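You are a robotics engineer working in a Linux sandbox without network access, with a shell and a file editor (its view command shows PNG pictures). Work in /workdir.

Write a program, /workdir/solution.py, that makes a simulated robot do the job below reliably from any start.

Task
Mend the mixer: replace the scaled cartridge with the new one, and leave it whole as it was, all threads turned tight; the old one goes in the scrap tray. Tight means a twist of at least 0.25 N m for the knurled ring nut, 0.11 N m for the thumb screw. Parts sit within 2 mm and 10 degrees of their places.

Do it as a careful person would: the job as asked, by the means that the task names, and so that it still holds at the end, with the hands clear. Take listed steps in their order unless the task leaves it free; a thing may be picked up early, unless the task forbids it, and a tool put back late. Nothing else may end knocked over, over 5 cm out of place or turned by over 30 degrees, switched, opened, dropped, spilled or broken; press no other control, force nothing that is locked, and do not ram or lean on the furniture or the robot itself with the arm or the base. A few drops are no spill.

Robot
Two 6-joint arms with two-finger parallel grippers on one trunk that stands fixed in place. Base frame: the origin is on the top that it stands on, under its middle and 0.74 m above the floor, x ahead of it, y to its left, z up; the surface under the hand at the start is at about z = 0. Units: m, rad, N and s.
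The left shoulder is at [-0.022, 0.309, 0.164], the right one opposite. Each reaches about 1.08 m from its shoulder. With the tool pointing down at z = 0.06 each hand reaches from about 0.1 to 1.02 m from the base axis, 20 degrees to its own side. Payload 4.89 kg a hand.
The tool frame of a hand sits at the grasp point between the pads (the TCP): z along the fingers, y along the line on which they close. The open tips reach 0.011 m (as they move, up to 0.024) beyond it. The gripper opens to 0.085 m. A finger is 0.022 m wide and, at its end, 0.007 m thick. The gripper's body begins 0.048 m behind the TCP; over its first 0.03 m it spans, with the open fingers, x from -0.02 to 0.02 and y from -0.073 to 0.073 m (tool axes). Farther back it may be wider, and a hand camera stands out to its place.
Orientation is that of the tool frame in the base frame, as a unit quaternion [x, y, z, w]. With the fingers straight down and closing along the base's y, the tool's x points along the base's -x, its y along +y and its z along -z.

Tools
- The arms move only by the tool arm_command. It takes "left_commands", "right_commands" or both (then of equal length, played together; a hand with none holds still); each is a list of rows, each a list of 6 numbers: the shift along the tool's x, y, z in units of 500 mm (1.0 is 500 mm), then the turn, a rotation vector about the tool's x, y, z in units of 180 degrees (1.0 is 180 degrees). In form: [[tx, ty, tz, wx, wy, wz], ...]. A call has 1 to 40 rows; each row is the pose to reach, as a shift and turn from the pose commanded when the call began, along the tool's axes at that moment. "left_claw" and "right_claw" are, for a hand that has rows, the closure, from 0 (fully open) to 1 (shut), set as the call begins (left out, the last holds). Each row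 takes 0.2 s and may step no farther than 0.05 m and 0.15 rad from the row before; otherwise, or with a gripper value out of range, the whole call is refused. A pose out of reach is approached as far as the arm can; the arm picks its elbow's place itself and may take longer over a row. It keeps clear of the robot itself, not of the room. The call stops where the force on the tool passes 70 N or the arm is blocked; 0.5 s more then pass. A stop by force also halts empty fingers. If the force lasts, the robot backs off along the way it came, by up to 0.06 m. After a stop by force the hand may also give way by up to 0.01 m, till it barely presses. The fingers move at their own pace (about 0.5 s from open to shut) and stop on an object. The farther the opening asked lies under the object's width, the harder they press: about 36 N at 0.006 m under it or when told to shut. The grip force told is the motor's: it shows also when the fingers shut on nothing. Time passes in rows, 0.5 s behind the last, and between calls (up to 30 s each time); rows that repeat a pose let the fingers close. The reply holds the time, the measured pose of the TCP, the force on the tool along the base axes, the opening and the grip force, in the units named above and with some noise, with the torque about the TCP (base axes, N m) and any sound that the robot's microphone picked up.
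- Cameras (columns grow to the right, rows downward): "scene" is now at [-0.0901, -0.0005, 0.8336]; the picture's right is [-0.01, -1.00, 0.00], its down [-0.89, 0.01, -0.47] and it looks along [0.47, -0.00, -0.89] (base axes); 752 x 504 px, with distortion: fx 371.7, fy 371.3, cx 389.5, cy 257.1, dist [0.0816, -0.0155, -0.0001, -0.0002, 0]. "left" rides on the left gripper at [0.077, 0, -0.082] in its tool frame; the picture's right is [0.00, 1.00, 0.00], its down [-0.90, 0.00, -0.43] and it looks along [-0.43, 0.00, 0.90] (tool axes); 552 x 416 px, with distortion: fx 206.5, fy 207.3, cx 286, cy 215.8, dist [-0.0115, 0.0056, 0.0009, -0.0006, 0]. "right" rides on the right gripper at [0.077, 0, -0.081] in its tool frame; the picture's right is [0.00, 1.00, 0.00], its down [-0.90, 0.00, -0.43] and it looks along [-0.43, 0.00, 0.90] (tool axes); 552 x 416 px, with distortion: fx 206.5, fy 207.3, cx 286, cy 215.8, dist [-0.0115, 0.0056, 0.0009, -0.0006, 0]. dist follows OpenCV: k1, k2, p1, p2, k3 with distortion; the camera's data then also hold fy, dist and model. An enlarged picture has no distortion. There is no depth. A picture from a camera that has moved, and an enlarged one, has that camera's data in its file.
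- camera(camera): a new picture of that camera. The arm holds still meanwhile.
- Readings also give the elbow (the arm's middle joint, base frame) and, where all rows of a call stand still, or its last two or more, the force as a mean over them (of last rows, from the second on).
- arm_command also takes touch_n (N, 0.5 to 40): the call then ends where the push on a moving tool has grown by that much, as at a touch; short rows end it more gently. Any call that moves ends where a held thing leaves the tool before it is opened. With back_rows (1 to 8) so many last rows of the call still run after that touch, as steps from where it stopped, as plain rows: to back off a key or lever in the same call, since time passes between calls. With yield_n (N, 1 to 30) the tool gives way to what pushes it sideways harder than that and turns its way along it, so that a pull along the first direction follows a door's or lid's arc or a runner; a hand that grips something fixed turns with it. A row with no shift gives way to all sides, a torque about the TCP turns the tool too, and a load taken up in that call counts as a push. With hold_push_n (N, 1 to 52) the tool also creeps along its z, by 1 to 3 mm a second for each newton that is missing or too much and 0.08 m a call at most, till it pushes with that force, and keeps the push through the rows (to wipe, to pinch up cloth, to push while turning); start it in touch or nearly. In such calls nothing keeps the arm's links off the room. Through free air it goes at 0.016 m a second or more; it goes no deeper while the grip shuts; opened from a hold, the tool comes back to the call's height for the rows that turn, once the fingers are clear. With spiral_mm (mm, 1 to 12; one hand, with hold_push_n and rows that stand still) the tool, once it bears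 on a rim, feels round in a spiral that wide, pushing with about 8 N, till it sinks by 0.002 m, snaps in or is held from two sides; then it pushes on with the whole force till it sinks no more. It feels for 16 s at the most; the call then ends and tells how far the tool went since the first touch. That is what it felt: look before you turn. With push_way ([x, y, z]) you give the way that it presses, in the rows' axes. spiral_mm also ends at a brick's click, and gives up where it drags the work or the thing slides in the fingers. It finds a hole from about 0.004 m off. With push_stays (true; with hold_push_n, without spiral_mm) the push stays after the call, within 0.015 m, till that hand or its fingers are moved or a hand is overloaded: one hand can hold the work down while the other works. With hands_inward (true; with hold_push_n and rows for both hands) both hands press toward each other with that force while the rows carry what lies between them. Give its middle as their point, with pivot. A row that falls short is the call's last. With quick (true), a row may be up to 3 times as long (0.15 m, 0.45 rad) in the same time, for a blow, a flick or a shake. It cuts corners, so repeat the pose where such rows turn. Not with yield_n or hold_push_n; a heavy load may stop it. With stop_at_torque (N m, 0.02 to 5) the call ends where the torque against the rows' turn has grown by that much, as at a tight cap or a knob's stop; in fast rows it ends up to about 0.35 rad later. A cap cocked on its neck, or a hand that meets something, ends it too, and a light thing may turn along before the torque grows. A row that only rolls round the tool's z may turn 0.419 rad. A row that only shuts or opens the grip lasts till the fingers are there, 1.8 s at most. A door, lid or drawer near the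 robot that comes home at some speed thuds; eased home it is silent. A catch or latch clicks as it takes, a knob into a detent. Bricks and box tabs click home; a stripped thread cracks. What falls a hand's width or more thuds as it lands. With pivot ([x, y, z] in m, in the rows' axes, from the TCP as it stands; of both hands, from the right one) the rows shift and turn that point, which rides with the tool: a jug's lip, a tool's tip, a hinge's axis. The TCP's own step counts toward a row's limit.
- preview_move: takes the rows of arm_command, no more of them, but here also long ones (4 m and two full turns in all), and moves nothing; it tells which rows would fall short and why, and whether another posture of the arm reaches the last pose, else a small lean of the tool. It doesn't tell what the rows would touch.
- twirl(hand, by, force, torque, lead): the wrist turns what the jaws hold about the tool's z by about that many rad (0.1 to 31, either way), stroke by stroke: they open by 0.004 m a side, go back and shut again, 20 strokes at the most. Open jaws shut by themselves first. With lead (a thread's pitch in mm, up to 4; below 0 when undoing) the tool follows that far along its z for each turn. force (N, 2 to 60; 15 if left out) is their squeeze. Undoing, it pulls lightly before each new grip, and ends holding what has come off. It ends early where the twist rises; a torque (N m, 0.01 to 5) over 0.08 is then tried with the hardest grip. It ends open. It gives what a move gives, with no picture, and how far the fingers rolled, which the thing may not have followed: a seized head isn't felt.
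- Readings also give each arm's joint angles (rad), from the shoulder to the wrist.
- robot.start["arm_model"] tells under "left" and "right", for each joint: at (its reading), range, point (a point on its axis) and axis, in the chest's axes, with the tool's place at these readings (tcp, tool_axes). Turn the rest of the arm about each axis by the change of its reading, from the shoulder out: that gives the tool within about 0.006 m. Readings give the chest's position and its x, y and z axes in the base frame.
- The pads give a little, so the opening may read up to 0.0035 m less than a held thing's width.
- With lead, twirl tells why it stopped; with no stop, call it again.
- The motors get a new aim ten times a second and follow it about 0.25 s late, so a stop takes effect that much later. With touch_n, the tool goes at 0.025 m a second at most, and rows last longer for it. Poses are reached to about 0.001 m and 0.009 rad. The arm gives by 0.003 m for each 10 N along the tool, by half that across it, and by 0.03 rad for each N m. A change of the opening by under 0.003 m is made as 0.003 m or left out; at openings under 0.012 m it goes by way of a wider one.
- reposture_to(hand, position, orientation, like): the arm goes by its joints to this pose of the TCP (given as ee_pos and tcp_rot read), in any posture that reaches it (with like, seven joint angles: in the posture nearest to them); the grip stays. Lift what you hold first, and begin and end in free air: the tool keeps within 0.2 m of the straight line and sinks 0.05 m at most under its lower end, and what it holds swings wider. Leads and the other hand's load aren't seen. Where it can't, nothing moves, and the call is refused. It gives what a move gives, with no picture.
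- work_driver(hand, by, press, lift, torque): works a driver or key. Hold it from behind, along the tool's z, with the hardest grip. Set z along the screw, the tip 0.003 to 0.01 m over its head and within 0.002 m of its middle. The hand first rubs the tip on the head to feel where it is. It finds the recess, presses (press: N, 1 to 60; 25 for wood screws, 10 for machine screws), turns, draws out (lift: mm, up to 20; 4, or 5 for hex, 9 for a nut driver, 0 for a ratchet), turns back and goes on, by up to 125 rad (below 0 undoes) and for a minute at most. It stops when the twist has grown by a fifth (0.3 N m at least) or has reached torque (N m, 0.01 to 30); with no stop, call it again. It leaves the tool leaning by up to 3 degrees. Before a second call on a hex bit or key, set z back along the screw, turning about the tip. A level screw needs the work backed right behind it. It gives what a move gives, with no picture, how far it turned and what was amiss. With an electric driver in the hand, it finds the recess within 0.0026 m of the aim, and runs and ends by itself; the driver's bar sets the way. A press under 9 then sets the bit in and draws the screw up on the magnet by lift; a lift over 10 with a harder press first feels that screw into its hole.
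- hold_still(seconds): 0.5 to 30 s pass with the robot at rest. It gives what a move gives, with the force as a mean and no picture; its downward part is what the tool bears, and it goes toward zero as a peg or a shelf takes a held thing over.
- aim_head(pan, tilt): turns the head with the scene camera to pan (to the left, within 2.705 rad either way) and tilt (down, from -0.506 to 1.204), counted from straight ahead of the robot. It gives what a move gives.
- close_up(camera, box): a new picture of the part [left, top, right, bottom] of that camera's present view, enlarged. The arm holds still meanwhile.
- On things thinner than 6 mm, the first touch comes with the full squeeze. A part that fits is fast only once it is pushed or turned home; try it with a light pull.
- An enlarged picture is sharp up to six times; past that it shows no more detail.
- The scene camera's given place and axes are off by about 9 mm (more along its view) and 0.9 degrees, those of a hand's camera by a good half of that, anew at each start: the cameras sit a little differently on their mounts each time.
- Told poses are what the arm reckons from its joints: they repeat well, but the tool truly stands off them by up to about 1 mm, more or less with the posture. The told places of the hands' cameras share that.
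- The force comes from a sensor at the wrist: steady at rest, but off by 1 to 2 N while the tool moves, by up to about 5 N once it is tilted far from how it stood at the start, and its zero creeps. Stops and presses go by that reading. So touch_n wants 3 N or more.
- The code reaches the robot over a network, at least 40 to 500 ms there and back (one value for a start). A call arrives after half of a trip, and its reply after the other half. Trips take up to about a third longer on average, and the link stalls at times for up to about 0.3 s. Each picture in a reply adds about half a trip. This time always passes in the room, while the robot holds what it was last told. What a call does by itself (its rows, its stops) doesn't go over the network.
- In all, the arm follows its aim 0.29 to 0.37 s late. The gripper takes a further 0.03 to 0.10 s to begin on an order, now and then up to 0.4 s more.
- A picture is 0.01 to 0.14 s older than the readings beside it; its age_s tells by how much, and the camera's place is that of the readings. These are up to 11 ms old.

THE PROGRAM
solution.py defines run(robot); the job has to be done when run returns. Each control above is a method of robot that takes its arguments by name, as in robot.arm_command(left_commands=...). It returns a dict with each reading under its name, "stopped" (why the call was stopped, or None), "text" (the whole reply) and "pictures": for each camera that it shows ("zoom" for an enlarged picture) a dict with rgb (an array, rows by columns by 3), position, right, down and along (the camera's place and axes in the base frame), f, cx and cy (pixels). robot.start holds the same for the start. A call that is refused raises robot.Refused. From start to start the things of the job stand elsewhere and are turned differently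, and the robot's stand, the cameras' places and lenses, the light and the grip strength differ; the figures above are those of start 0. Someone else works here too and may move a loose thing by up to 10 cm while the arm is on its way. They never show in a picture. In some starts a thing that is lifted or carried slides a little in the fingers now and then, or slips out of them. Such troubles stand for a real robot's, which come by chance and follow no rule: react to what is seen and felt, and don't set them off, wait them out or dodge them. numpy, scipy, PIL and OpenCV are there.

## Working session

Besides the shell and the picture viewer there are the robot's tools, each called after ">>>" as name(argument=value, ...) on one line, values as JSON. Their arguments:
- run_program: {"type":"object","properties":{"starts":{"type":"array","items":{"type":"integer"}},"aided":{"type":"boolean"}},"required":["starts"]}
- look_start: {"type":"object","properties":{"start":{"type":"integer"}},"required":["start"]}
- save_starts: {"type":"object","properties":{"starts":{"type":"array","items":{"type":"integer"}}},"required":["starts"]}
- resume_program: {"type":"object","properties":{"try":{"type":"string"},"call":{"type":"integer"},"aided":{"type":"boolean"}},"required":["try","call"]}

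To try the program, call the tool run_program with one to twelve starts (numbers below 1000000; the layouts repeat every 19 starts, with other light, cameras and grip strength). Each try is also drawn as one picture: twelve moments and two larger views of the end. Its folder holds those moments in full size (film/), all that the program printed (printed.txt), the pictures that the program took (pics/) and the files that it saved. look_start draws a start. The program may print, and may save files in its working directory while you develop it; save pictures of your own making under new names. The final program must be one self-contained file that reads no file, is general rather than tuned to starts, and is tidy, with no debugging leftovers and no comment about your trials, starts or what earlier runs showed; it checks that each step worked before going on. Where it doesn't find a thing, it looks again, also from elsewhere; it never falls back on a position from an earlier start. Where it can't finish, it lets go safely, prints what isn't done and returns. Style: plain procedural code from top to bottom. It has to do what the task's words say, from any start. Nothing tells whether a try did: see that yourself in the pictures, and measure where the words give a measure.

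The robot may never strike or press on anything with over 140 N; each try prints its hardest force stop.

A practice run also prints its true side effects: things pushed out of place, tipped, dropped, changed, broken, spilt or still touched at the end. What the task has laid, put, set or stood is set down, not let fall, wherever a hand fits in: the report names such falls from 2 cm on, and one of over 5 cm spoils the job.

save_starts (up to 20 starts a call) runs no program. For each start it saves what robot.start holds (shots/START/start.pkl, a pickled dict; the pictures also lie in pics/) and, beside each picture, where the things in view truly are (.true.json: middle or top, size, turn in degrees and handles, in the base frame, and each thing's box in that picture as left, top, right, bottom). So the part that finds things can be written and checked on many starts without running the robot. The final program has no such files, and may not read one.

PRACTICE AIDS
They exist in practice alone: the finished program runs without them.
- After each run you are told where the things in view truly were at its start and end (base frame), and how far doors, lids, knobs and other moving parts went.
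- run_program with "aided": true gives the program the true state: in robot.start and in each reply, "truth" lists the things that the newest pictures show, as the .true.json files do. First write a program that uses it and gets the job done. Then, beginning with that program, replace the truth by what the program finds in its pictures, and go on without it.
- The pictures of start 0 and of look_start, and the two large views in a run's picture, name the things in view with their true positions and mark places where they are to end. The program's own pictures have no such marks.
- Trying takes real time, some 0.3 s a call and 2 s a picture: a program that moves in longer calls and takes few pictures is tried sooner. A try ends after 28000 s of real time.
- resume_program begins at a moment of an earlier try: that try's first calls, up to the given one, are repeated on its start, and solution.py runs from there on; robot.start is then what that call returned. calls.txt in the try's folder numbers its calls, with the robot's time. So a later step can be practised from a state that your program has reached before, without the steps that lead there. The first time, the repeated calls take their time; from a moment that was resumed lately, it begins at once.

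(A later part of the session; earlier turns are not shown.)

```bash
cd /workdir && cat dev/build.sh && wc -l src/*.py && cat src/a_vision.py
```

```text
#!/bin/bash
cd /workdir; cat src/[a-e]_*.py > lib.py; cat lib.py "$@" > solution.py; python3 -m py_compile solution.py; wc -l lib.py
  271 src/a_vision.py
  200 src/b_things.py
  238 src/c_motion.py
  307 src/d_finding.py
  511 src/e_job.py
 1527 total
import itertools
import math

import cv2
import numpy as np
from scipy.ndimage import map_coordinates
from scipy.spatial.distance import cdist
from scipy.spatial.transform import Rotation

UP = np.array([0.0, 0.0, 1.0])
FLIP = np.diag([-1.0, 1.0, -1.0, 1.0])

state = {}  # the robot, its last reading, its cameras' mounts and what it holds
where = {}  # the frames of the things that are not in a hand


class Setback(Exception):
    """A step did not work."""


# ---------------------------------------------------------------- frames

def frame(x=0.0, y=0.0, z=0.0, yaw=0.0, pitch=0.0, roll=0.0):
    T = np.eye(4)
    T[:3, :3] = Rotation.from_euler('ZYX', [yaw, pitch, roll]).as_matrix()
    T[:3, 3] = x, y, z
    return T


def carry(T, points):
    return np.asarray(points, float) @ T[:3, :3].T + T[:3, 3]


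def yaw_of(T):
    return math.atan2(-T[0, 1], T[1, 1])


def lean_of(T):
    """How far a tool leans from straight down, counted with its camera's side going up."""
    return math.atan2(T[2, 0], -T[2, 2])


def near(angle, to, period=2 * math.pi):
    """The equivalent of an angle that lies nearest to another."""
    return angle + period * round((to - angle) / period)


# ---------------------------------------------------------------- outlines
# An outline has one row for each edge point: place, tangent, and the normals of the two faces that meet there.

def circle(radius, z, face=1.0, count=48, side=1.0):
    a = (np.arange(count) + 0.5) * 2 * math.pi / count
    out = np.c_[np.cos(a), np.sin(a), 0 * a]
    return np.c_[radius * out + z * UP, np.cross(UP, out), side * out, np.tile(face * UP, (count, 1))]


def barrel(radius, low, high, count):
    """The lines along a cylinder's side, of which only those at its silhouette show."""
    turns, half = np.arange(20) * math.pi / 10, math.pi / 20
    return np.array([(radius * math.cos(a), radius * math.sin(a), z, 0, 0, 1, math.cos(a - half), math.sin(a - half), 0, math.cos(a + half), math.sin(a + half), 0)
                     for a in turns for z in low + (np.arange(count) + 0.5) / count * (high - low)])


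def lines(points, z, gap, face=1.0, closed=True, trim=0.0):
    points = np.c_[points, np.full(len(points), z)]
    rows = []
    for a, b in list(zip(points, np.roll(points, -1, 0)))[:len(points) - (not closed)]:
        length = np.linalg.norm(b - a)
        along = (b - a) / length
        count = max(2, int((length - 2 * trim) / gap + 0.37))
        for s in trim + (np.arange(count) + 0.5) / count * (length - 2 * trim):
            rows.append(np.r_[a + s * along, along, np.cross(along, UP), face * UP])
    return np.array(rows)


def oblong(half_x, half_y, z, gap, face=1.0, trim=0.0):
    return lines([(half_x, -half_y), (half_x, half_y), (-half_x, half_y), (-half_x, -half_y)], z, gap, face, trim=trim)


def moved(T, outline):
    out = (outline.reshape(-1, 4, 3) @ T[:3, :3].T).reshape(-1, 12)
    out[:, :3] += T[:3, 3]
    return out


def facing(pic, outline):
    """Which edge points show: those that border a face turned to the camera, and on a smooth side those where it turns away."""
    view, one, other = pic['position'] - outline[..., :3], outline[..., 6:9], outline[..., 9:12]
    first, second = (view * one).sum(-1) > 0, (view * other).sum(-1) > 0
    return np.where((one * other).sum(-1) > 0.5, first != second, first | second)


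# ---------------------------------------------------------------- pictures

def camera_frame(pic):
    T = np.eye(4)
    T[:3] = np.c_[pic['right'], pic['down'], pic['along'], pic['position']]
    return T


def corrected(pic, fix):
    """The picture with its camera shifted and turned by fix, given along the camera's own axes."""
    T = camera_frame(pic)
    axes = T[:3, :3] @ Rotation.from_rotvec(fix[3:]).as_matrix()
    return dict(pic, position=T[:3, 3] + T[:3, :3] @ fix[:3], right=axes[:, 0], down=axes[:, 1], along=axes[:, 2])


def project(pic, points):
    d = np.asarray(points, float) - pic['position']
    depth = np.maximum(d @ pic['along'], 1e-3)
    x, y = d @ pic['right'] / depth, d @ pic['down'] / depth
    if 'dist' in pic:
        k1, k2, p1, p2, k3 = pic['dist']
        r2 = np.minimum(x * x + y * y, 4.0)
        gain = 1 + r2 * (k1 + r2 * (k2 + r2 * k3))
        x, y = x * gain + 2 * p1 * x * y + p2 * (r2 + 2 * x * x), y * gain + p1 * (r2 + 2 * y * y) + 2 * p2 * x * y
    return np.stack([pic['cx'] + pic['f'] * x, pic['cy'] + pic.get('fy', pic['f']) * y], -1)


def pixel_size(pic, points):
    return np.maximum((np.asarray(points) - pic['position']) @ pic['along'], 1e-3) / pic['f']


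def tones(pic, blur):
    """The picture's logarithm, so that edges count alike in light and in shade."""
    return cv2.GaussianBlur(np.log(pic['rgb'].astype(np.float32) + 25), (0, 0), blur)


def normals(pic, outline):
    pixels = project(pic, outline[..., :3])
    along = project(pic, outline[..., :3] + 1e-4 * outline[..., 3:6]) - pixels
    along /= np.linalg.norm(along, axis=-1, keepdims=True) + 1e-12
    return pixels, np.stack([along[..., 1], -along[..., 0]], -1)


def inside(pic, pixels, margin=2):
    rows, columns = pic['rgb'].shape[:2]
    return (pixels[..., 0] > margin) & (pixels[..., 0] < columns - 1 - margin) & (pixels[..., 1] > margin) & (pixels[..., 1] < rows - 1 - margin)


def pick_pixels(image, pixels):
    u = np.clip(np.rint(pixels[..., 0]), 0, image.shape[1] - 1).astype(int)
    v = np.clip(np.rint(pixels[..., 1]), 0, image.shape[0] - 1).astype(int)
    return image[v, u]


def edge_field(pic, spread):
    """Edge directions as doubled angles, of length near 1 on a clear edge, spread over so many pixels."""
    image = tones(pic, max(0.7, 0.3 * spread))
    slope = cv2.Sobel(image, cv2.CV_32F, 1, 0) / 8 + 1j * cv2.Sobel(image, cv2.CV_32F, 0, 1) / 8
    power, doubled = (abs(slope) ** 2).sum(2), (slope ** 2).sum(2)
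    doubled *= pic.get('marked', True) / (power + (0.045 / max(1.0, 0.4 * spread)) ** 2)
    return cv2.GaussianBlur(doubled.real, (0, 0), 0.5 * spread) + 1j * cv2.GaussianBlur(doubled.imag, (0, 0), 0.5 * spread)


def weights(pic, outline):
    """How much each edge point counts: less where the view crowds it together with others."""
    points, shown = outline[:, :3], facing(pic, outline)
    seen = project(pic, points) * pixel_size(pic, points.mean(0))
    in_space, in_view = (1 + np.exp(-cdist(at, at[shown], 'sqeuclidean') / 0.004 ** 2).sum(1) - shown for at in (points, seen))
    return np.minimum(in_space / in_view, 1)


def agreement(pic, field, outline):
    """How well each edge point agrees with the edge directions of a picture, and the way across it."""
    pixels, across = normals(pic, outline)
    return (pick_pixels(field, pixels) * (across[..., 0] - 1j * across[..., 1]) ** 2).real * inside(pic, pixels), across


def sweep(pic, outline, poses, places, step, count=1, apart=0.02):
    """The best matches (score, frame) of an outline in any of these poses, shifted to any of these places."""
    places = np.c_[places, np.zeros(len(places))]
    field = edge_field(pic, max(1.0, step / np.median(pixel_size(pic, places + poses[0][:3, 3]))))
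    scores = np.zeros((len(poses), len(places)))
    for i, T in enumerate(poses):
        edges = moved(T, outline)
        for first in range(0, len(places), 500):
            rows = np.repeat(edges[None], len(places[first:first + 500]), 0)
            rows[..., :3] += places[first:first + 500, None]
            counts = facing(pic, rows) * weights(pic, rows.mean(0))
            scores[i, first:first + 500] = (agreement(pic, field, rows)[0] * counts).sum(1) / np.maximum(counts.sum(1), 1)
    best = []
    for _ in range(count):
        i, j = np.unravel_index(np.argmax(scores), scores.shape)
        best.append((scores[i, j], frame(*places[j]) @ poses[i]))
        scores[:, np.linalg.norm(places - places[j], axis=1) < apart] = -1
    return best


def likeness(pic, outline, T):
    """How well the picture's edges follow an outline in the frame T. Edges that all run one way count for little."""
    edges = moved(T, outline)
    agrees, across = agreement(pic, edge_field(pic, max(1.0, 0.0005 / pixel_size(pic, T[:3, 3]))), edges)
    counts = facing(pic, edges) * weights(pic, edges) + 1e-6
    if 'marked' in pic:
        counts *= 0.4 + 0.6 * pick_pixels(pic['marked'], project(pic, edges[:, :3]))
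    ways = counts * (circle(1, 0, count=15)[:, :2] @ across.T) ** 2
    return min(counts @ agrees / counts.sum(), 1.6 * (ways @ agrees / ways.sum(1)).min())


def grid(middle, half, step):
    side = np.arange(-round(half / step), round(half / step) + 1) * step
    return np.stack(np.meshgrid(side, side), -1).reshape(-1, 2) + np.asarray(middle)[:2]


def search(pic, outline, z, places, step, yaws):
    """The best match (score, frame) of an upright outline: a rough sweep, then a fine one round its best few."""
    turns = (yaws[1] - yaws[0]) * np.linspace(-0.6, 0.6, 5) if len(yaws) > 1 else [0]
    rough = sweep(pic, outline[::2], [frame(z=z, yaw=yaw) for yaw in yaws], places, step, 5, 3 * step)
    fine = [sweep(pic, outline, [frame(z=z, yaw=yaw_of(T) + turn) for turn in turns], grid(T[:2, 3], step, step / 3), step / 3)[0] for _, T in rough]
    return max(fine, key=lambda match: match[0])


def coloured(pic, colour):
    """Which pixels have a colour, told by comparing them with the table as that camera shows it."""
    r, g, b = ((cv2.GaussianBlur(pic['rgb'].astype(np.float32), (0, 0), 0.8) + 4) / pic['table']).transpose(2, 0, 1)
    return {'red': (r > 2 * g) & (r > 2 * b), 'blue': (b > 1.5 * r) & (b > 1.18 * g) & (b > 0.25), 'brass': (r > 2.9 * b) & (g > 1.8 * b) & (r > 1.2 * g),
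            'table': (abs(b / r - 1) < 0.17) & (abs(g / r - 1) < 0.12) & (g > 0.55)}[colour]


def edges_near(pic, image, outline, reach):
    """For each edge point, the likeliest edge within reach across it: its pixel, the way across and its clearness."""
    pixels, across = normals(pic, outline)
    span = np.maximum(reach / pixel_size(pic, outline[:, :3]), 1.5)
    steps = np.linspace(-1.25, 1.25, 41)
    along = np.c_[-across[:, 1], across[:, 0]] * np.clip(0.0005 / pixel_size(pic, outline[:, :3]), 0.7, 3)[:, None]
    probes = pixels[:, None] + steps[None, :, None] * span[:, None, None] * across[:, None]
    profile = sum(np.stack([map_coordinates(image[..., c], (probes + k * along[:, None])[..., ::-1].transpose(2, 0, 1), order=1, mode='nearest')
                            for c in range(3)], -1) for k in (-1, 0, 1)) / 3
    slope = np.linalg.norm(np.gradient(profile, axis=1), axis=-1) / (span[:, None] * (steps[1] - steps[0]))
    peak = (slope[:, 1:-1] >= slope[:, :-2]) & (slope[:, 1:-1] > slope[:, 2:])
    clear = slope ** 2 / (slope ** 2 + 0.04 ** 2)
    at = np.argmax(peak * (np.sqrt(slope) * clear * np.exp(-0.5 * (steps / 0.7) ** 2))[:, 1:-1], 1) + 1
    k = np.arange(len(at))
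    a, b, c = slope[k, at - 1], slope[k, at], slope[k, at + 1]
    offset = (steps[at] + (steps[1] - steps[0]) * np.clip(0.5 * (a - c) / np.minimum(a - 2 * b + c, -1e-9), -0.5, 0.5)) * span
    return pixels + offset[:, None] * across, across, clear[k, at] * peak[k, at - 1] * inside(pic, pixels)


def fit(views, guess, leeway, reaches=(0.003, 0.002, 0.001, 0.0007)):
    """Fits the numbers q so that the outlines of views(q), a list of (picture, outline), lie on edges.

    Returns q and the share of the outlines that was found.
    """
    guess, leeway = np.asarray(guess, float), np.asarray(leeway, float)
    images = [tones(pic, 1.0) for pic, _ in views(guess)]
    free, unit = np.zeros(len(guess)), np.eye(len(guess))

    def gaps(free):
        return np.concatenate([((project(pic, edges[shown, :3]) - pixels) * across).sum(1) * pixel_size(pic, edges[shown, :3])
                               for (pic, edges), (shown, pixels, across, _) in zip(views(guess + free * leeway), found)])

    for reach in reaches:
        found = []
        for (pic, edges), image in zip(views(guess + free * leeway), images):
            shown = facing(pic, edges) & inside(pic, project(pic, edges[:, :3]))
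            found.append((shown, *edges_near(pic, image, edges[shown], reach)))
        clear, gap, step = np.concatenate([entry[3] for entry in found]), gaps(free), 0 * free
        slopes = np.stack([(gaps(free + 0.01 * way) - gap) / 0.01 for way in unit], 1)
        for _ in range(8):
            weighted = slopes.T * clear / (1 + ((gap + slopes @ step) / (0.4 * reach)) ** 2) / 0.0008 ** 2
            step = np.linalg.solve(weighted @ slopes + unit, -weighted @ gap - free)
        free = free + step
    last = views(guess + free * leeway)
    tolerance = max(0.0005, 0.7 * np.median(pixel_size(last[0][0], last[0][1][:, :3])))
    return guess + free * leeway, (clear * (abs(gaps(free)) < tolerance)).sum() / sum(facing(*view).sum() for view in last)


def settled(pic, outline, T, leeway, reach):
    """The frame near T in which an outline lies best on the picture's edges."""
    return T @ frame(*fit(lambda q: [(pic, moved(T @ frame(*q), outline))], [0] * 6, leeway, (reach, 0.0015, 0.001, 0.0007, 0.0005))[0])
```

```bash
cd /workdir && cat src/b_things.py
```

```text
# ---------------------------------------------------------------- the things of the job
# A thing's frame lies at its foot, on its axis, with x along the spout, the blade or the arrow.
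# edges: its outline; blocks: boxes that hold it; seat: the height of its foot on the mixer;
# grasp: the height of the TCP over its foot; width and opening: the jaws on it and round it.

def block(x, y, z):
    return np.array([x, y, z], float).T


def column(half, low, high):
    return block((-half, half), (-half, half), (low, high))


def rim(half_x, half_y, width, height):
    return ([block((x, x + width), (-half_y, half_y), (0, height)) for x in (-half_x, half_x - width)]
            + [block((-half_x, half_x), (y, y + width), (0, height)) for y in (-half_y, half_y - width)])


def tongue(start, end, half, z, gap, face=1.0):
    return lines([(start, -half), (end, -half), (end, half), (start, half)], z, gap, face, closed=False, trim=0.003)


RIVETS = [moved(frame(x, y), circle(0.0035, 0.0125, count=8)) for x in (-0.056, 0.056) for y in (-0.046, 0.046)]
CARTRIDGE = {
    'edges': np.vstack([oblong(0.00495, 0.00495, 0.0836, 0.0012, trim=0.0008), circle(0.0025, 0.084, count=8), circle(0.0127, 0.0617, count=32),
                        circle(0.0126, 0.05, -1, 32), circle(0.0171, 0.05, count=32), circle(0.0172, 0.014, -1, 32), circle(0.0172, 0.0065, -1, 32)]),
    'blocks': [column(0.0175, 0, 0.084)], 'turns': 1,
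    'seat': 0.111, 'entry': 0.049, 'push': 15, 'grasp': 0.0775, 'width': 0.026, 'opening': 0.05}
BASE = {'blocks': [block((-x, x), (-y, y), (0, 0.25)) for x, y in ((0.078, 0.045), (0.064, 0.064), (0.045, 0.078))]}
THINGS = {
    'left base': BASE,
    'right base': BASE,
    'wall': {'blocks': [block((0, 0.5), (-2, 2), (0, 2))]},
    'trunk': {'blocks': [block((-0.1, 0.075), (-0.055, 0.055), (0, 0.1))]},
    'mixer': {
        'edges': np.vstack([oblong(0.07, 0.06, 0.01, 0.008, trim=0.004), *RIVETS, oblong(0.029, 0.029, 0.15, 0.008, trim=0.007),
                            tongue(0.034, 0.14, 0.022, 0.125, 0.01)]),
        'blocks': [block((-0.07, 0.07), (-0.06, 0.06), (0, 0.01)), column(0.03, 0, 0.15), column(0.021, 0.15, 0.16),
                   block((0, 0.142), (-0.023, 0.023), (0.085, 0.13))]},
    'leaflet': {
        'edges': moved(frame(-0.022, 0, 0.133, pitch=-1.055), oblong(0.1525, 0.21, 0, 0.02)),
        'blocks': [block((0.0125 * k - 0.097, 0.097), (-0.21, 0.21), (0, 0.0222 * (k + 1))) for k in range(12)]},
    'scrap tray': {
        'edges': oblong(0.075, 0.055, 0.032, 0.008, trim=0.006), 'blocks': rim(0.075, 0.055, 0.004, 0.032), 'turns': 36, 'colour': 'red'},
    'thumb screw': {
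        'edges': circle(0.0103, 0.024, count=32),
        'blocks': [column(0.0105, 0.013, 0.024)], 'turns': 1,
        'seat': 0.187, 'entry': 0.013, 'push': 4, 'grasp': 0.0395, 'width': 0.0208, 'opening': 0.034,
        'pitch': 0.0008, 'thread': 0.0032, 'drag': 0.08, 'twists': (0.2, 0.16, 0.13)},
    'lever': {
        'edges': np.vstack([oblong(0.0252, 0.021, 0.025, 0.004, trim=0.006), tongue(0.026, 0.1055, 0.017, 0.0205, 0.005)]),
        'blocks': [block((-0.026, 0.026), (-0.022, 0.022), (0, 0.025)), column(0.0105, 0.025, 0.04), block((0, 0.106), (-0.017, 0.017), (0.019, 0.025))],
        'turns': 36, 'seat': 0.175, 'entry': 0.021, 'push': 10, 'grasp': 0.026, 'width': 0.044, 'opening': 0.064},
    'shroud': {
        'edges': np.vstack([circle(0.0281, 0.021), circle(0.0139, 0.021, count=32), circle(0.0285, 0, -1)]),
        'blocks': [column(0.029, 0, 0.021)], 'turns': 1,
        'seat': 0.15, 'entry': 0.015, 'push': 10, 'grasp': 0.0245, 'width': 0.058, 'opening': 0.076},
    'ring nut': {
        'edges': np.vstack([circle(0.0244, 0.013), circle(0.0136, 0.013, count=32), circle(0.0245, 0, -1)]),
        'blocks': [column(0.0255, 0, 0.013)], 'turns': 1, 'colour': 'brass',
        'seat': 0.152, 'entry': 0.013, 'push': 6, 'grasp': 0.0235, 'width': 0.0505, 'opening': 0.066,
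        'pitch': 0.0015, 'thread': 0.0045, 'drag': 0.12, 'twists': (0.38, 0.33, 0.28)},
    'old cartridge': CARTRIDGE,
    'new cartridge': dict(CARTRIDGE, colour='blue')}


# A part that has fallen may lie in other ways. Each such lie is a thing of its own, with its frame under the point
# where it is pinched and y along the jaws. rest: the part's frame in that one; next: the lie that it is tipped into.

CARTRIDGE_SOLID = np.vstack([circle(0.0172, 0.0065, -1, 24), circle(0.0172, 0.014, 0, 24), circle(0.0171, 0.05, count=24), circle(0.0127, 0.0617, count=16),
                             barrel(0.0172, 0.007, 0.049, 14), barrel(0.0127, 0.053, 0.061, 2), barrel(0.006, 0.066, 0.083, 6)])
SOLIDS = {
    'old cartridge': CARTRIDGE_SOLID,
    'new cartridge': CARTRIDGE_SOLID,
    'ring nut': np.vstack([circle(0.0249, 0.013, count=32), circle(0.014, 0.013, 1, 24, 0), circle(0.025, 0, -1, 32), circle(0.0223, 0, -1, 48, 0),
                           circle(0.0141, 0.009, -1, 24, 0), barrel(0.0252, 0, 0.013, 4)]),
    'shroud': np.vstack([circle(0.0281, 0.021, count=40), circle(0.0139, 0.021, 1, 24, 0), circle(0.0285, 0, -1, 40),
                         circle(0.0265, 0, -1, 48, 0), circle(0.0139, 0.017, -1, 24, 0), barrel(0.0285, 0, 0.02, 6)]),
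    'thumb screw': np.vstack([circle(0.0104, 0.024, count=24), circle(0.0104, 0.013, -1, 24), barrel(0.0105, 0.0135, 0.0235, 6), barrel(0.0019, 0, 0.008, 6)]),
    'lever': np.vstack([oblong(0.0252, 0.021, 0.025, 0.004, trim=0.006), oblong(0.0256, 0.0215, 0, 0.004, -1, trim=0.006),
                        tongue(0.026, 0.1047, 0.0164, 0.0243, 0.005), tongue(0.03, 0.1047, 0.0164, 0.0194, 0.005, -1), oblong(0.006, 0.006, 0, 0.001, -1, 0.0015)])}
LIES = [  # part, lie, pitch, roll, pinched point, its height, width there, next lie
    ('old cartridge', 'lying', -90, 0, (0, 0, 0.035), 0.0172, 0.0345, None),
    ('new cartridge', 'lying', -90, 0, (0, 0, 0.035), 0.0172, 0.0345, ''),
    ('ring nut', 'on edge', -90, 0, (0, 0, 0.011), 0.025, 0.0505, ''),
    ('ring nut', 'upside down', 180, 0, (0, 0, 0.001), 0.012, 0.0505, 'on edge'),
    ('shroud', 'on edge', -90, 0, (0, 0, 0.013), 0.0287, 0.058, ''),
    ('shroud', 'upside down', 180, 0, (0, 0, 0.008), 0.013, 0.058, 'on edge'),
    ('thumb screw', 'lying', -59, 0, (0, 0, 0.024), 0.0145, 0.0208, ''),
    ('thumb screw', 'on edge', -90, 0, (0, 0, 0.024), 0.0104, 0.0208, ''),
    ('thumb screw', 'upside down', 180, 0, (0, 0, 0.013), 0.011, 0.0208, 'on edge'),
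    ('lever', 'on end', -90, 0, (0.07, 0, 0.022), 0.0955, 0.0335, ''),
    ('lever', 'upside down', 180, 0, (0.008, 0, 0.0125), 0.0125, 0.044, 'on end'),
    ('lever', 'on its screw', 174, 0, (0.008, 0, 0.0125), 0.0235, 0.044, 'on end'),
    ('lever', 'on its left', 180, 90, (0.05, 0, 0.022), 0.0215, 0.006, 'on end'),
    ('lever', 'on its right', 180, -90, (0.05, 0, 0.022), 0.0215, 0.006, 'on end')]
PADS = 0.013  # from the TCP to the point of the pads about which the tool leans


def corners(box):
    """Every combination of the x, y and z that a block lists."""
    return np.stack(np.meshgrid(*box.T), -1).reshape(-1, 3)


def add_lie(part, words, pitch, roll, pinch, height, width, following):
    rest = frame(z=height, pitch=math.radians(pitch), roll=math.radians(roll)) @ frame(*np.negative(pinch))
    edges = moved(rest, SOLIDS[part])
    boxes = [carry(rest, corners(box)) for box in THINGS[part]['blocks']]
    thing = THINGS[f'{part} {words}'] = {
        'part': part, 'rest': rest, 'edges': edges[np.maximum(edges[:, 8], edges[:, 11]) > -0.75], 'blocks': [np.array([box.min(0), box.max(0)]) for box in boxes],
        'turns': 1 if words == 'upside down' and part != 'lever' else 36, 'grasp': height + PADS, 'width': width, 'opening': width + 0.02}
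    if 'colour' in THINGS[part]:
        thing['colour'] = THINGS[part]['colour']
    if following is not None:
        thing['next'] = f'{part} {following}'.strip()


for entry in LIES:
    add_lie(*entry)


def note_askew(part, T):
    """Notes the frame T of a round part that leans on something, as a lie made to measure."""
    pinch, width = next(entry[4::2] for entry in LIES if entry[0] == part)
    (x, y, z), low = carry(T, pinch), carry(T, SOLIDS[part][:, :3])[:, 2].min()
    add_lie(part, 'askew', -math.degrees(math.acos(T[2, 2])), 0, pinch, z - low, width, None)
    where[part + ' askew'] = frame(x, y, low, math.atan2(-T[1, 2], -T[0, 2]))


def lies(part):
    """The ways in which a part can come to rest when it falls on level ground."""
    return [name for name, thing in THINGS.items() if thing.get('part', name) == part and name not in ('thumb screw', 'lever on end', part + ' askew')]


def lie_of(part):
    return next((name for name in where if THINGS[name].get('part', name) == part), None)


def middle_of(name):
    return carry(where[name], THINGS[name]['edges'][:, :3].mean(0))


def unhidden(pic, outline, T, blocks, grown=-0.0015):
    """The edge points that none of these blocks, given in the frame T, hides from the camera."""
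    points, eye = carry(np.linalg.inv(T), outline[:, :3]), carry(np.linalg.inv(T), pic['position'])
    free = np.ones(len(points), bool)
    for low, high in blocks:
        a, b = (low - grown - points) / (eye - points + 1e-9), (high + grown - points) / (eye - points + 1e-9)
        enter, leave = np.minimum(a, b).max(1), np.maximum(a, b).min(1)
        free &= (enter > leave) | (enter < 0) | (enter > 1)
    return free


def unexplained(pic, grown):
    """Which pixels show none of the things whose places are known, save the top of the mixer's plate."""
    rows, columns = pic['rgb'].shape[:2]
    pixels = np.stack(np.meshgrid(np.arange(1.0, columns, 3), np.arange(1.0, rows, 3)), -1)
    lens = np.array([[pic['f'], 0, pic['cx']], [0, pic.get('fy', pic['f']), pic['cy']], [0, 0, 1]])
    rays = np.insert(cv2.undistortPoints(pixels.reshape(-1, 1, 2), lens, np.array(pic.get('dist', np.zeros(5))))[:, 0], 2, 1, 1) @ camera_frame(pic)[:3, :3].T
    ends = pic['position'] + rays * (pic['position'][2] + 0.05) / np.maximum(-rays[:, 2:], 0.05)
    free = np.all([unhidden(pic, ends, where[name], THINGS[name]['blocks'][name == 'mixer':], grown) for name in where], 0)
    free &= unhidden(pic, ends, where['mixer'], rim(0.07, 0.06, 0.002, 0.01), grown / 2)
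    return cv2.resize(free.reshape(pixels.shape[:2]).astype(np.uint8), (columns, rows)) > 0


def room(balls, without=(), floor=0.0):
    """The least gap between any of these balls (x, y, z, radius) and the things that stand higher than floor."""
    gaps = [1.0]
    for name in where.keys() - set(without):
        centres = carry(np.linalg.inv(where[name]), balls[:, :3])
        for low, high in THINGS[name]['blocks']:
            if where[name][2, 3] + high[2] > floor:
                gaps.append((np.linalg.norm(np.maximum(np.maximum(low - centres, centres - high), 0), axis=1) - balls[:, 3]).min())
    return min(gaps)


def ground(place):
    """The height that a part rests at: on the table, in the tray, or partly or wholly on the mixer's plate."""
    beside_plate = np.linalg.norm(np.maximum(abs(carry(np.linalg.inv(where['mixer']), (*place[:2], 0))[:2]) - (0.07, 0.06), 0))
    return 0.004 if in_tray(place) else 0.01 * max(1 - beside_plate / 0.03, 0)


def in_tray(place):
    return 'scrap tray' in where and all(abs(carry(np.linalg.inv(where['scrap tray']), (*place[:2], 0))[:2]) < (0.066, 0.046))


def hull(name, T):
    """Points, as balls of no size, that cover a part in the frame T."""
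    points = np.vstack([corners(np.linspace(low, high, 4)) for low, high in THINGS[name]['blocks']])
    return np.c_[carry(T, points), np.zeros(len(points))]


def seat(name):
    return where['mixer'] @ frame(z=THINGS[name]['seat'])


def on_mixer(name):
    return name in where and where[name][2, 3] > 0.1
```

```bash
cd /workdir && cat src/c_motion.py
```

```text
# ---------------------------------------------------------------- the arms
# A stand is a tool pose about an arm's base, with the jaws level: heading, reach, height, yaw and lean.

SIDE = {'left': 1.0, 'right': -1.0}
OFFSET = 0.1345  # how far the tool passes beside the arm's first axis
PARKED = {'left': (-1.57, 0.15, 0.6, -1.57, 0), 'right': (1.57, 0.15, 0.6, 1.57, 0)}
POST = (-0.08, 0.0)  # the post that carries the head
HIGHER, TURNED = np.eye(5)[2:4]
STILL = [0.0] * 6
STROKE = 5.6


def call(control, **arguments):
    reply = getattr(state['robot'], control)(**arguments)
    if 'left_ee_pos' in reply:
        state['reading'] = reply
    return reply


def read(hand, what):
    return np.array(state['reading'][f'{hand}_{what}'], float)


def tool(hand):
    T = frame(*read(hand, 'ee_pos'))
    T[:3, :3] = Rotation.from_quat(read(hand, 'tcp_rot')).as_matrix()
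    return T


def stand_at(hand, place, yaw=None, lean=0.0):
    away = np.asarray(place[:2]) - state['bases'][hand]
    radius = max(np.linalg.norm(away), OFFSET)
    heading = math.atan2(away[1], away[0]) + SIDE[hand] * math.asin(OFFSET / radius)
    return np.array([heading, math.sqrt(radius ** 2 - OFFSET ** 2), place[2], heading if yaw is None else near(yaw, heading), lean])


def stand_of(hand, T):
    return stand_at(hand, T[:3, 3], yaw_of(T), lean_of(T))


def stand_now(hand):
    stand, joints = stand_of(hand, tool(hand)), read(hand, 'joint angles')
    stand[3] = near(stand[3], SIDE[hand] * (joints[6] - joints[0]))
    return stand


def stand_frame(hand, stand):
    heading, reach, z, yaw, lean = stand
    return frame(*state['bases'][hand], z, heading) @ frame(reach, -SIDE[hand] * OFFSET, 0, yaw - heading, lean) @ FLIP


def arm_balls(hand, T, opening):
    """Balls that cover the fingers (the first ten), the gripper, its camera, the wrist and the forearm's end, with the tool at T."""
    half = opening / 2
    finger = [(-0.006, half + 0.0035, 0.014, 0.006), (0.006, half + 0.0035, 0.014, 0.006), (0, half + 0.006, -0.006, 0.013),
              (0, half + 0.014, -0.032, 0.018), (0, min(half + 0.04, 0.05), -0.064, 0.024)]
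    fingers = [(x, side * y, z, radius) for side in (-1, 1) for x, y, z, radius in finger]
    gripper = np.array(fingers + [(0, 0, -0.09, 0.04), (0, 0, -0.14, 0.045), (0, 0, -0.2, 0.045), (0.077, 0, -0.09, 0.035), (0, 0, -0.242, 0.05)])
    wrist = np.array([(0, 0, 0, 0.05), (0, 0.07, 0, 0.05), (0, 0.14, 0, 0.05), (-0.1, 0.13, 0.03, 0.05), (-0.2, 0.13, 0.06, 0.055)])
    centre = carry(T, gripper[-1, :3])
    plane = frame(yaw=stand_at(hand, centre)[0])
    back = np.cross(plane[:3, 1], T[:3, 2])
    joint = frame(*(centre + 0.1 * back / np.linalg.norm(back))) @ plane
    return np.r_[np.c_[carry(T, gripper[:, :3]), gripper[:, 3]], np.c_[carry(joint, wrist[:, :3] * (1, SIDE[hand], 1)), wrist[:, 3]]]


def arm_room(hand, T, opening, without=(), floor=0.0):
    """The least gap round the arm with the tool at T, or -1 where the wrist's turn is used up or more than the fingers is at the table."""
    balls, stand = arm_balls(hand, T, opening), stand_of(hand, T)
    if abs(stand[3] - stand[0]) > 2.85 or (balls[10:, 2] - balls[10:, 3]).min() < floor + 0.005:
        return -1.0
    return room(balls, [hand + ' base', *without], floor)


def order(hand, rows, opening=None, **options):
    """One arm command. Raises a Setback where the arm runs into something or loses what it holds."""
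    options[hand + '_commands'] = [[float(value) for value in row] for row in rows]
    if opening is not None:
        options[hand + '_claw'] = 1 - opening / 0.085
    stopped = call('arm_command', **options)['stopped'] or ''
    if state['held'] and state['held']['hand'] == hand and not holds(hand, state['held']['name']):
        name, state['held'] = state['held']['name'], None
        state['lost'][THINGS[name].get('part', name)] = read(hand, 'ee_pos')
        raise Setback(f'the {name} slipped out of the fingers')
    if stopped and 'asked' not in stopped and 'left the tool' not in stopped and 'spiral_mm' not in options:
        raise Setback(stopped)
    return bool(stopped)


def holds(hand, name):
    return -0.004 < read(hand, 'width') - THINGS[name]['width'] < 0.003


def jaws(hand, opening):
    order(hand, [STILL] * 2, opening)


def rows_to(hand, frames):
    """The rows that lead through these frames, with turns that run on past half a circle."""
    rows, last = [], np.array([0, 0, 0, 1.0])
    for T in np.linalg.inv(tool(hand)) @ np.array(frames):
        turn = Rotation.from_matrix(T[:3, :3]).as_quat()
        last = turn if turn @ last > 0 else -turn
        sine = np.linalg.norm(last[:3]) + 1e-12
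        rows.append(np.r_[T[:3, 3] / 0.5, last[:3] / sine * 2 * math.atan2(sine, last[3]) / math.pi])
    return np.array(rows)


def play(hand, frames, opening=None, **options):
    """Leads the tool through these frames. Tells whether a touch ended it."""
    while frames:
        rows = rows_to(hand, frames[:40])
        count = 1 + np.argmax(np.r_[np.linalg.norm(rows[:-1, 3:], axis=1) > 0.94, True])
        if order(hand, rows[:count], opening, **options):
            return True
        frames = frames[count:]
    return False


def straight(start, end, step):
    shift, turn = end[:3, 3] - start[:3, 3], Rotation.from_matrix(end[:3, :3] @ start[:3, :3].T).as_rotvec()
    count = max(1, math.ceil(np.linalg.norm(shift) / step), math.ceil(np.linalg.norm(turn) / 0.12))
    frames = [frame(*(start[:3, 3] + shift * k / count)) for k in range(1, count + 1)]
    for k, T in enumerate(frames, 1):
        T[:3, :3] = Rotation.from_rotvec(turn * k / count).as_matrix() @ start[:3, :3]
    return frames


def stands_between(hand, start, end, direct):
    """Stands, a row apart, that lead round the arm's base and round the head's post, with the tool upright on the way."""
    shares, upright = np.linspace(0, 1, 25)[:, None], np.array([1, 1, 1, 1, direct])
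    for bulge in np.arange(0, 1, 0.1):
        swing = SIDE[hand] * bulge * np.sin(math.pi * shares) * (1, 0, 0, 1, 0)
        stands = np.vstack([start, (start + shares * (end - start) + swing) * upright, end])
        places = np.array([stand_frame(hand, stand)[:2, 3] for stand in stands])
        gaps = np.linalg.norm(places - POST, axis=1)
        if gaps.min() > min(0.2, gaps[0], gaps[-1]) - 0.01:
            break
    steps = np.maximum(np.linalg.norm(np.diff(places, axis=0), axis=1) / 0.034, abs(np.diff(stands[:, 3:], axis=0)).sum(1) / 0.135)
    rows = np.cumsum(np.r_[0, steps + 1e-6])
    return np.stack([np.interp(np.linspace(0, rows[-1], 1 + math.ceil(rows[-1])), rows, values) for values in stands.T], 1)


def route(hand, end, opening):
    """The frames that lead to a stand, up over whatever is on the way and down again."""
    start, held = stand_now(hand), state['held']
    load = held if held and held['hand'] == hand else None
    ends = np.array([read(hand, 'ee_pos')[:2], stand_frame(hand, end)[:2, 3]])
    direct = max(abs(start[4]), abs(end[4])) < 0.15 or abs(end - start)[[0, 1, 3, 4]].max() < 0.25
    short = direct and math.dist(*ends) < 0.03
    stands, needed = stands_between(hand, start, end, direct), []
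    for stand in stands:
        T = stand_frame(hand, stand * (1 - HIGHER))
        balls = np.vstack([arm_balls(hand, T, max(read(hand, 'width'), opening or 0))] + ([hull(load['name'], T @ load['grasp'])] if load else []))
        z = min(start[2], end[2]) if short else 0.11 - (balls[:, 2] - balls[:, 3]).min()
        margin = 0.004 if short else min(0.02 + 0.3 * np.linalg.norm(ends - T[:2, 3], axis=1).min(), 0.045)
        while z < 0.61 and room(balls + (0, 0, z, 0), [hand + ' base']) < margin:
            z += 0.006
        shoulder = carry(frame(*state['bases'][hand], 0, stand[0]), [(0, -SIDE[hand] * OFFSET, 0.164)])
        if z > 0.61 or room(np.c_[shoulder, [0.085]], [hand + ' base']) < 0:
            raise Setback(f'something stands in the way of the {hand} arm')
        needed.append(z)
    needed = np.r_[start[2], np.maximum(needed[:-1], needed[1:]), end[2]]
    needed = np.maximum(needed[:-1], needed[1:])
    heights = np.minimum(np.maximum.accumulate(needed), np.maximum.accumulate(needed[::-1])[::-1])
    stands[:, 2] = (heights - 0.024 * np.abs(np.arange(len(stands))[:, None] - np.arange(len(stands)))).max(1)
    frames = [stand_frame(hand, stand) for stand in stands]
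    return straight(tool(hand), frames[0], 0.04) + frames[1:] + straight(frames[-1], stand_frame(hand, end), 0.04)


def parked(hand):
    return np.abs(stand_now(hand) - PARKED[hand]).max() < 0.05


def make_way(hand):
    other = 'left' if hand == 'right' else 'right'
    if not parked(other):
        travel(other, PARKED[other])


def travel(hand, end, opening=None):
    """Goes to a stand, once the other arm is out of the way."""
    if end is not PARKED[hand]:
        make_way(hand)
    frames = route(hand, np.array(end, float), opening)
    goal = frames[-1]
    play(hand, frames + [goal] * 2, opening)
    if np.linalg.norm(read(hand, 'ee_pos') - goal[:3, 3]) > 0.003:
        play(hand, straight(tool(hand), goal, 0.02) + [goal] * 2)
    if np.linalg.norm(read(hand, 'ee_pos') - goal[:3, 3]) > 0.005:
        raise Setback(f'the {hand} hand cannot reach where it should go')


def park():
    for hand in SIDE:
        if not parked(hand):
            travel(hand, PARKED[hand])
        if not state['held'] and read(hand, 'width') < 0.08:
            jaws(hand, 0.085)


def in_reach(hand, end, opening):
    """Tells whether the hand can go to a stand from a little over it."""
    make_way(hand)
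    try:
        rows = rows_to(hand, route(hand, end + 0.045 * HIGHER, opening) + [stand_frame(hand, end)])
    except Setback:
        return False
    return 'every row is in reach' in call('preview_move', **{hand + '_commands': rows[::-1 - len(rows) // 40][::-1].tolist()})['text']


def lower(hand, goal, gentle=0.0, beyond=0.0):
    """Feels its way down to the frame goal, slowly over the last part. Returns how far over it the tool ended."""
    start = tool(hand)
    height = start[2, 3] - goal[2, 3]
    top, slow, end = frame(z=max(height - 0.004, gentle)) @ goal, frame(z=gentle) @ goal, frame(z=-beyond) @ goal
    frames = straight(start, top, 0.004) + straight(top, slow, 0.005) + straight(slow, end, 0.0015)
    play(hand, frames, touch_n=4)
    return read(hand, 'ee_pos')[2] - goal[2, 3]


def rows_for(rise, roll, count):
    return [[0, 0, -rise * k / count / 0.5, 0, 0, roll * k / count / math.pi] for k in range(1, count + 1)]


def lift(hand, height, opening=None):
    order(hand, rows_to(hand, straight(tool(hand), frame(z=height) @ tool(hand), 0.0125)), opening)


def bring_to_centre(hand):
    """Shuts the jaws on a part of the mixer, and lets the hand follow its pull until it bears no more sideways."""
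    before = tool(hand)
    jaws(hand, 0)
    pull = (np.linalg.inv(before) @ tool(hand))[1, 3]
    if abs(pull) > 0.0006:
        order(hand, [[0, pull / 0.5, 0, 0, 0, 0]] * 2)
```

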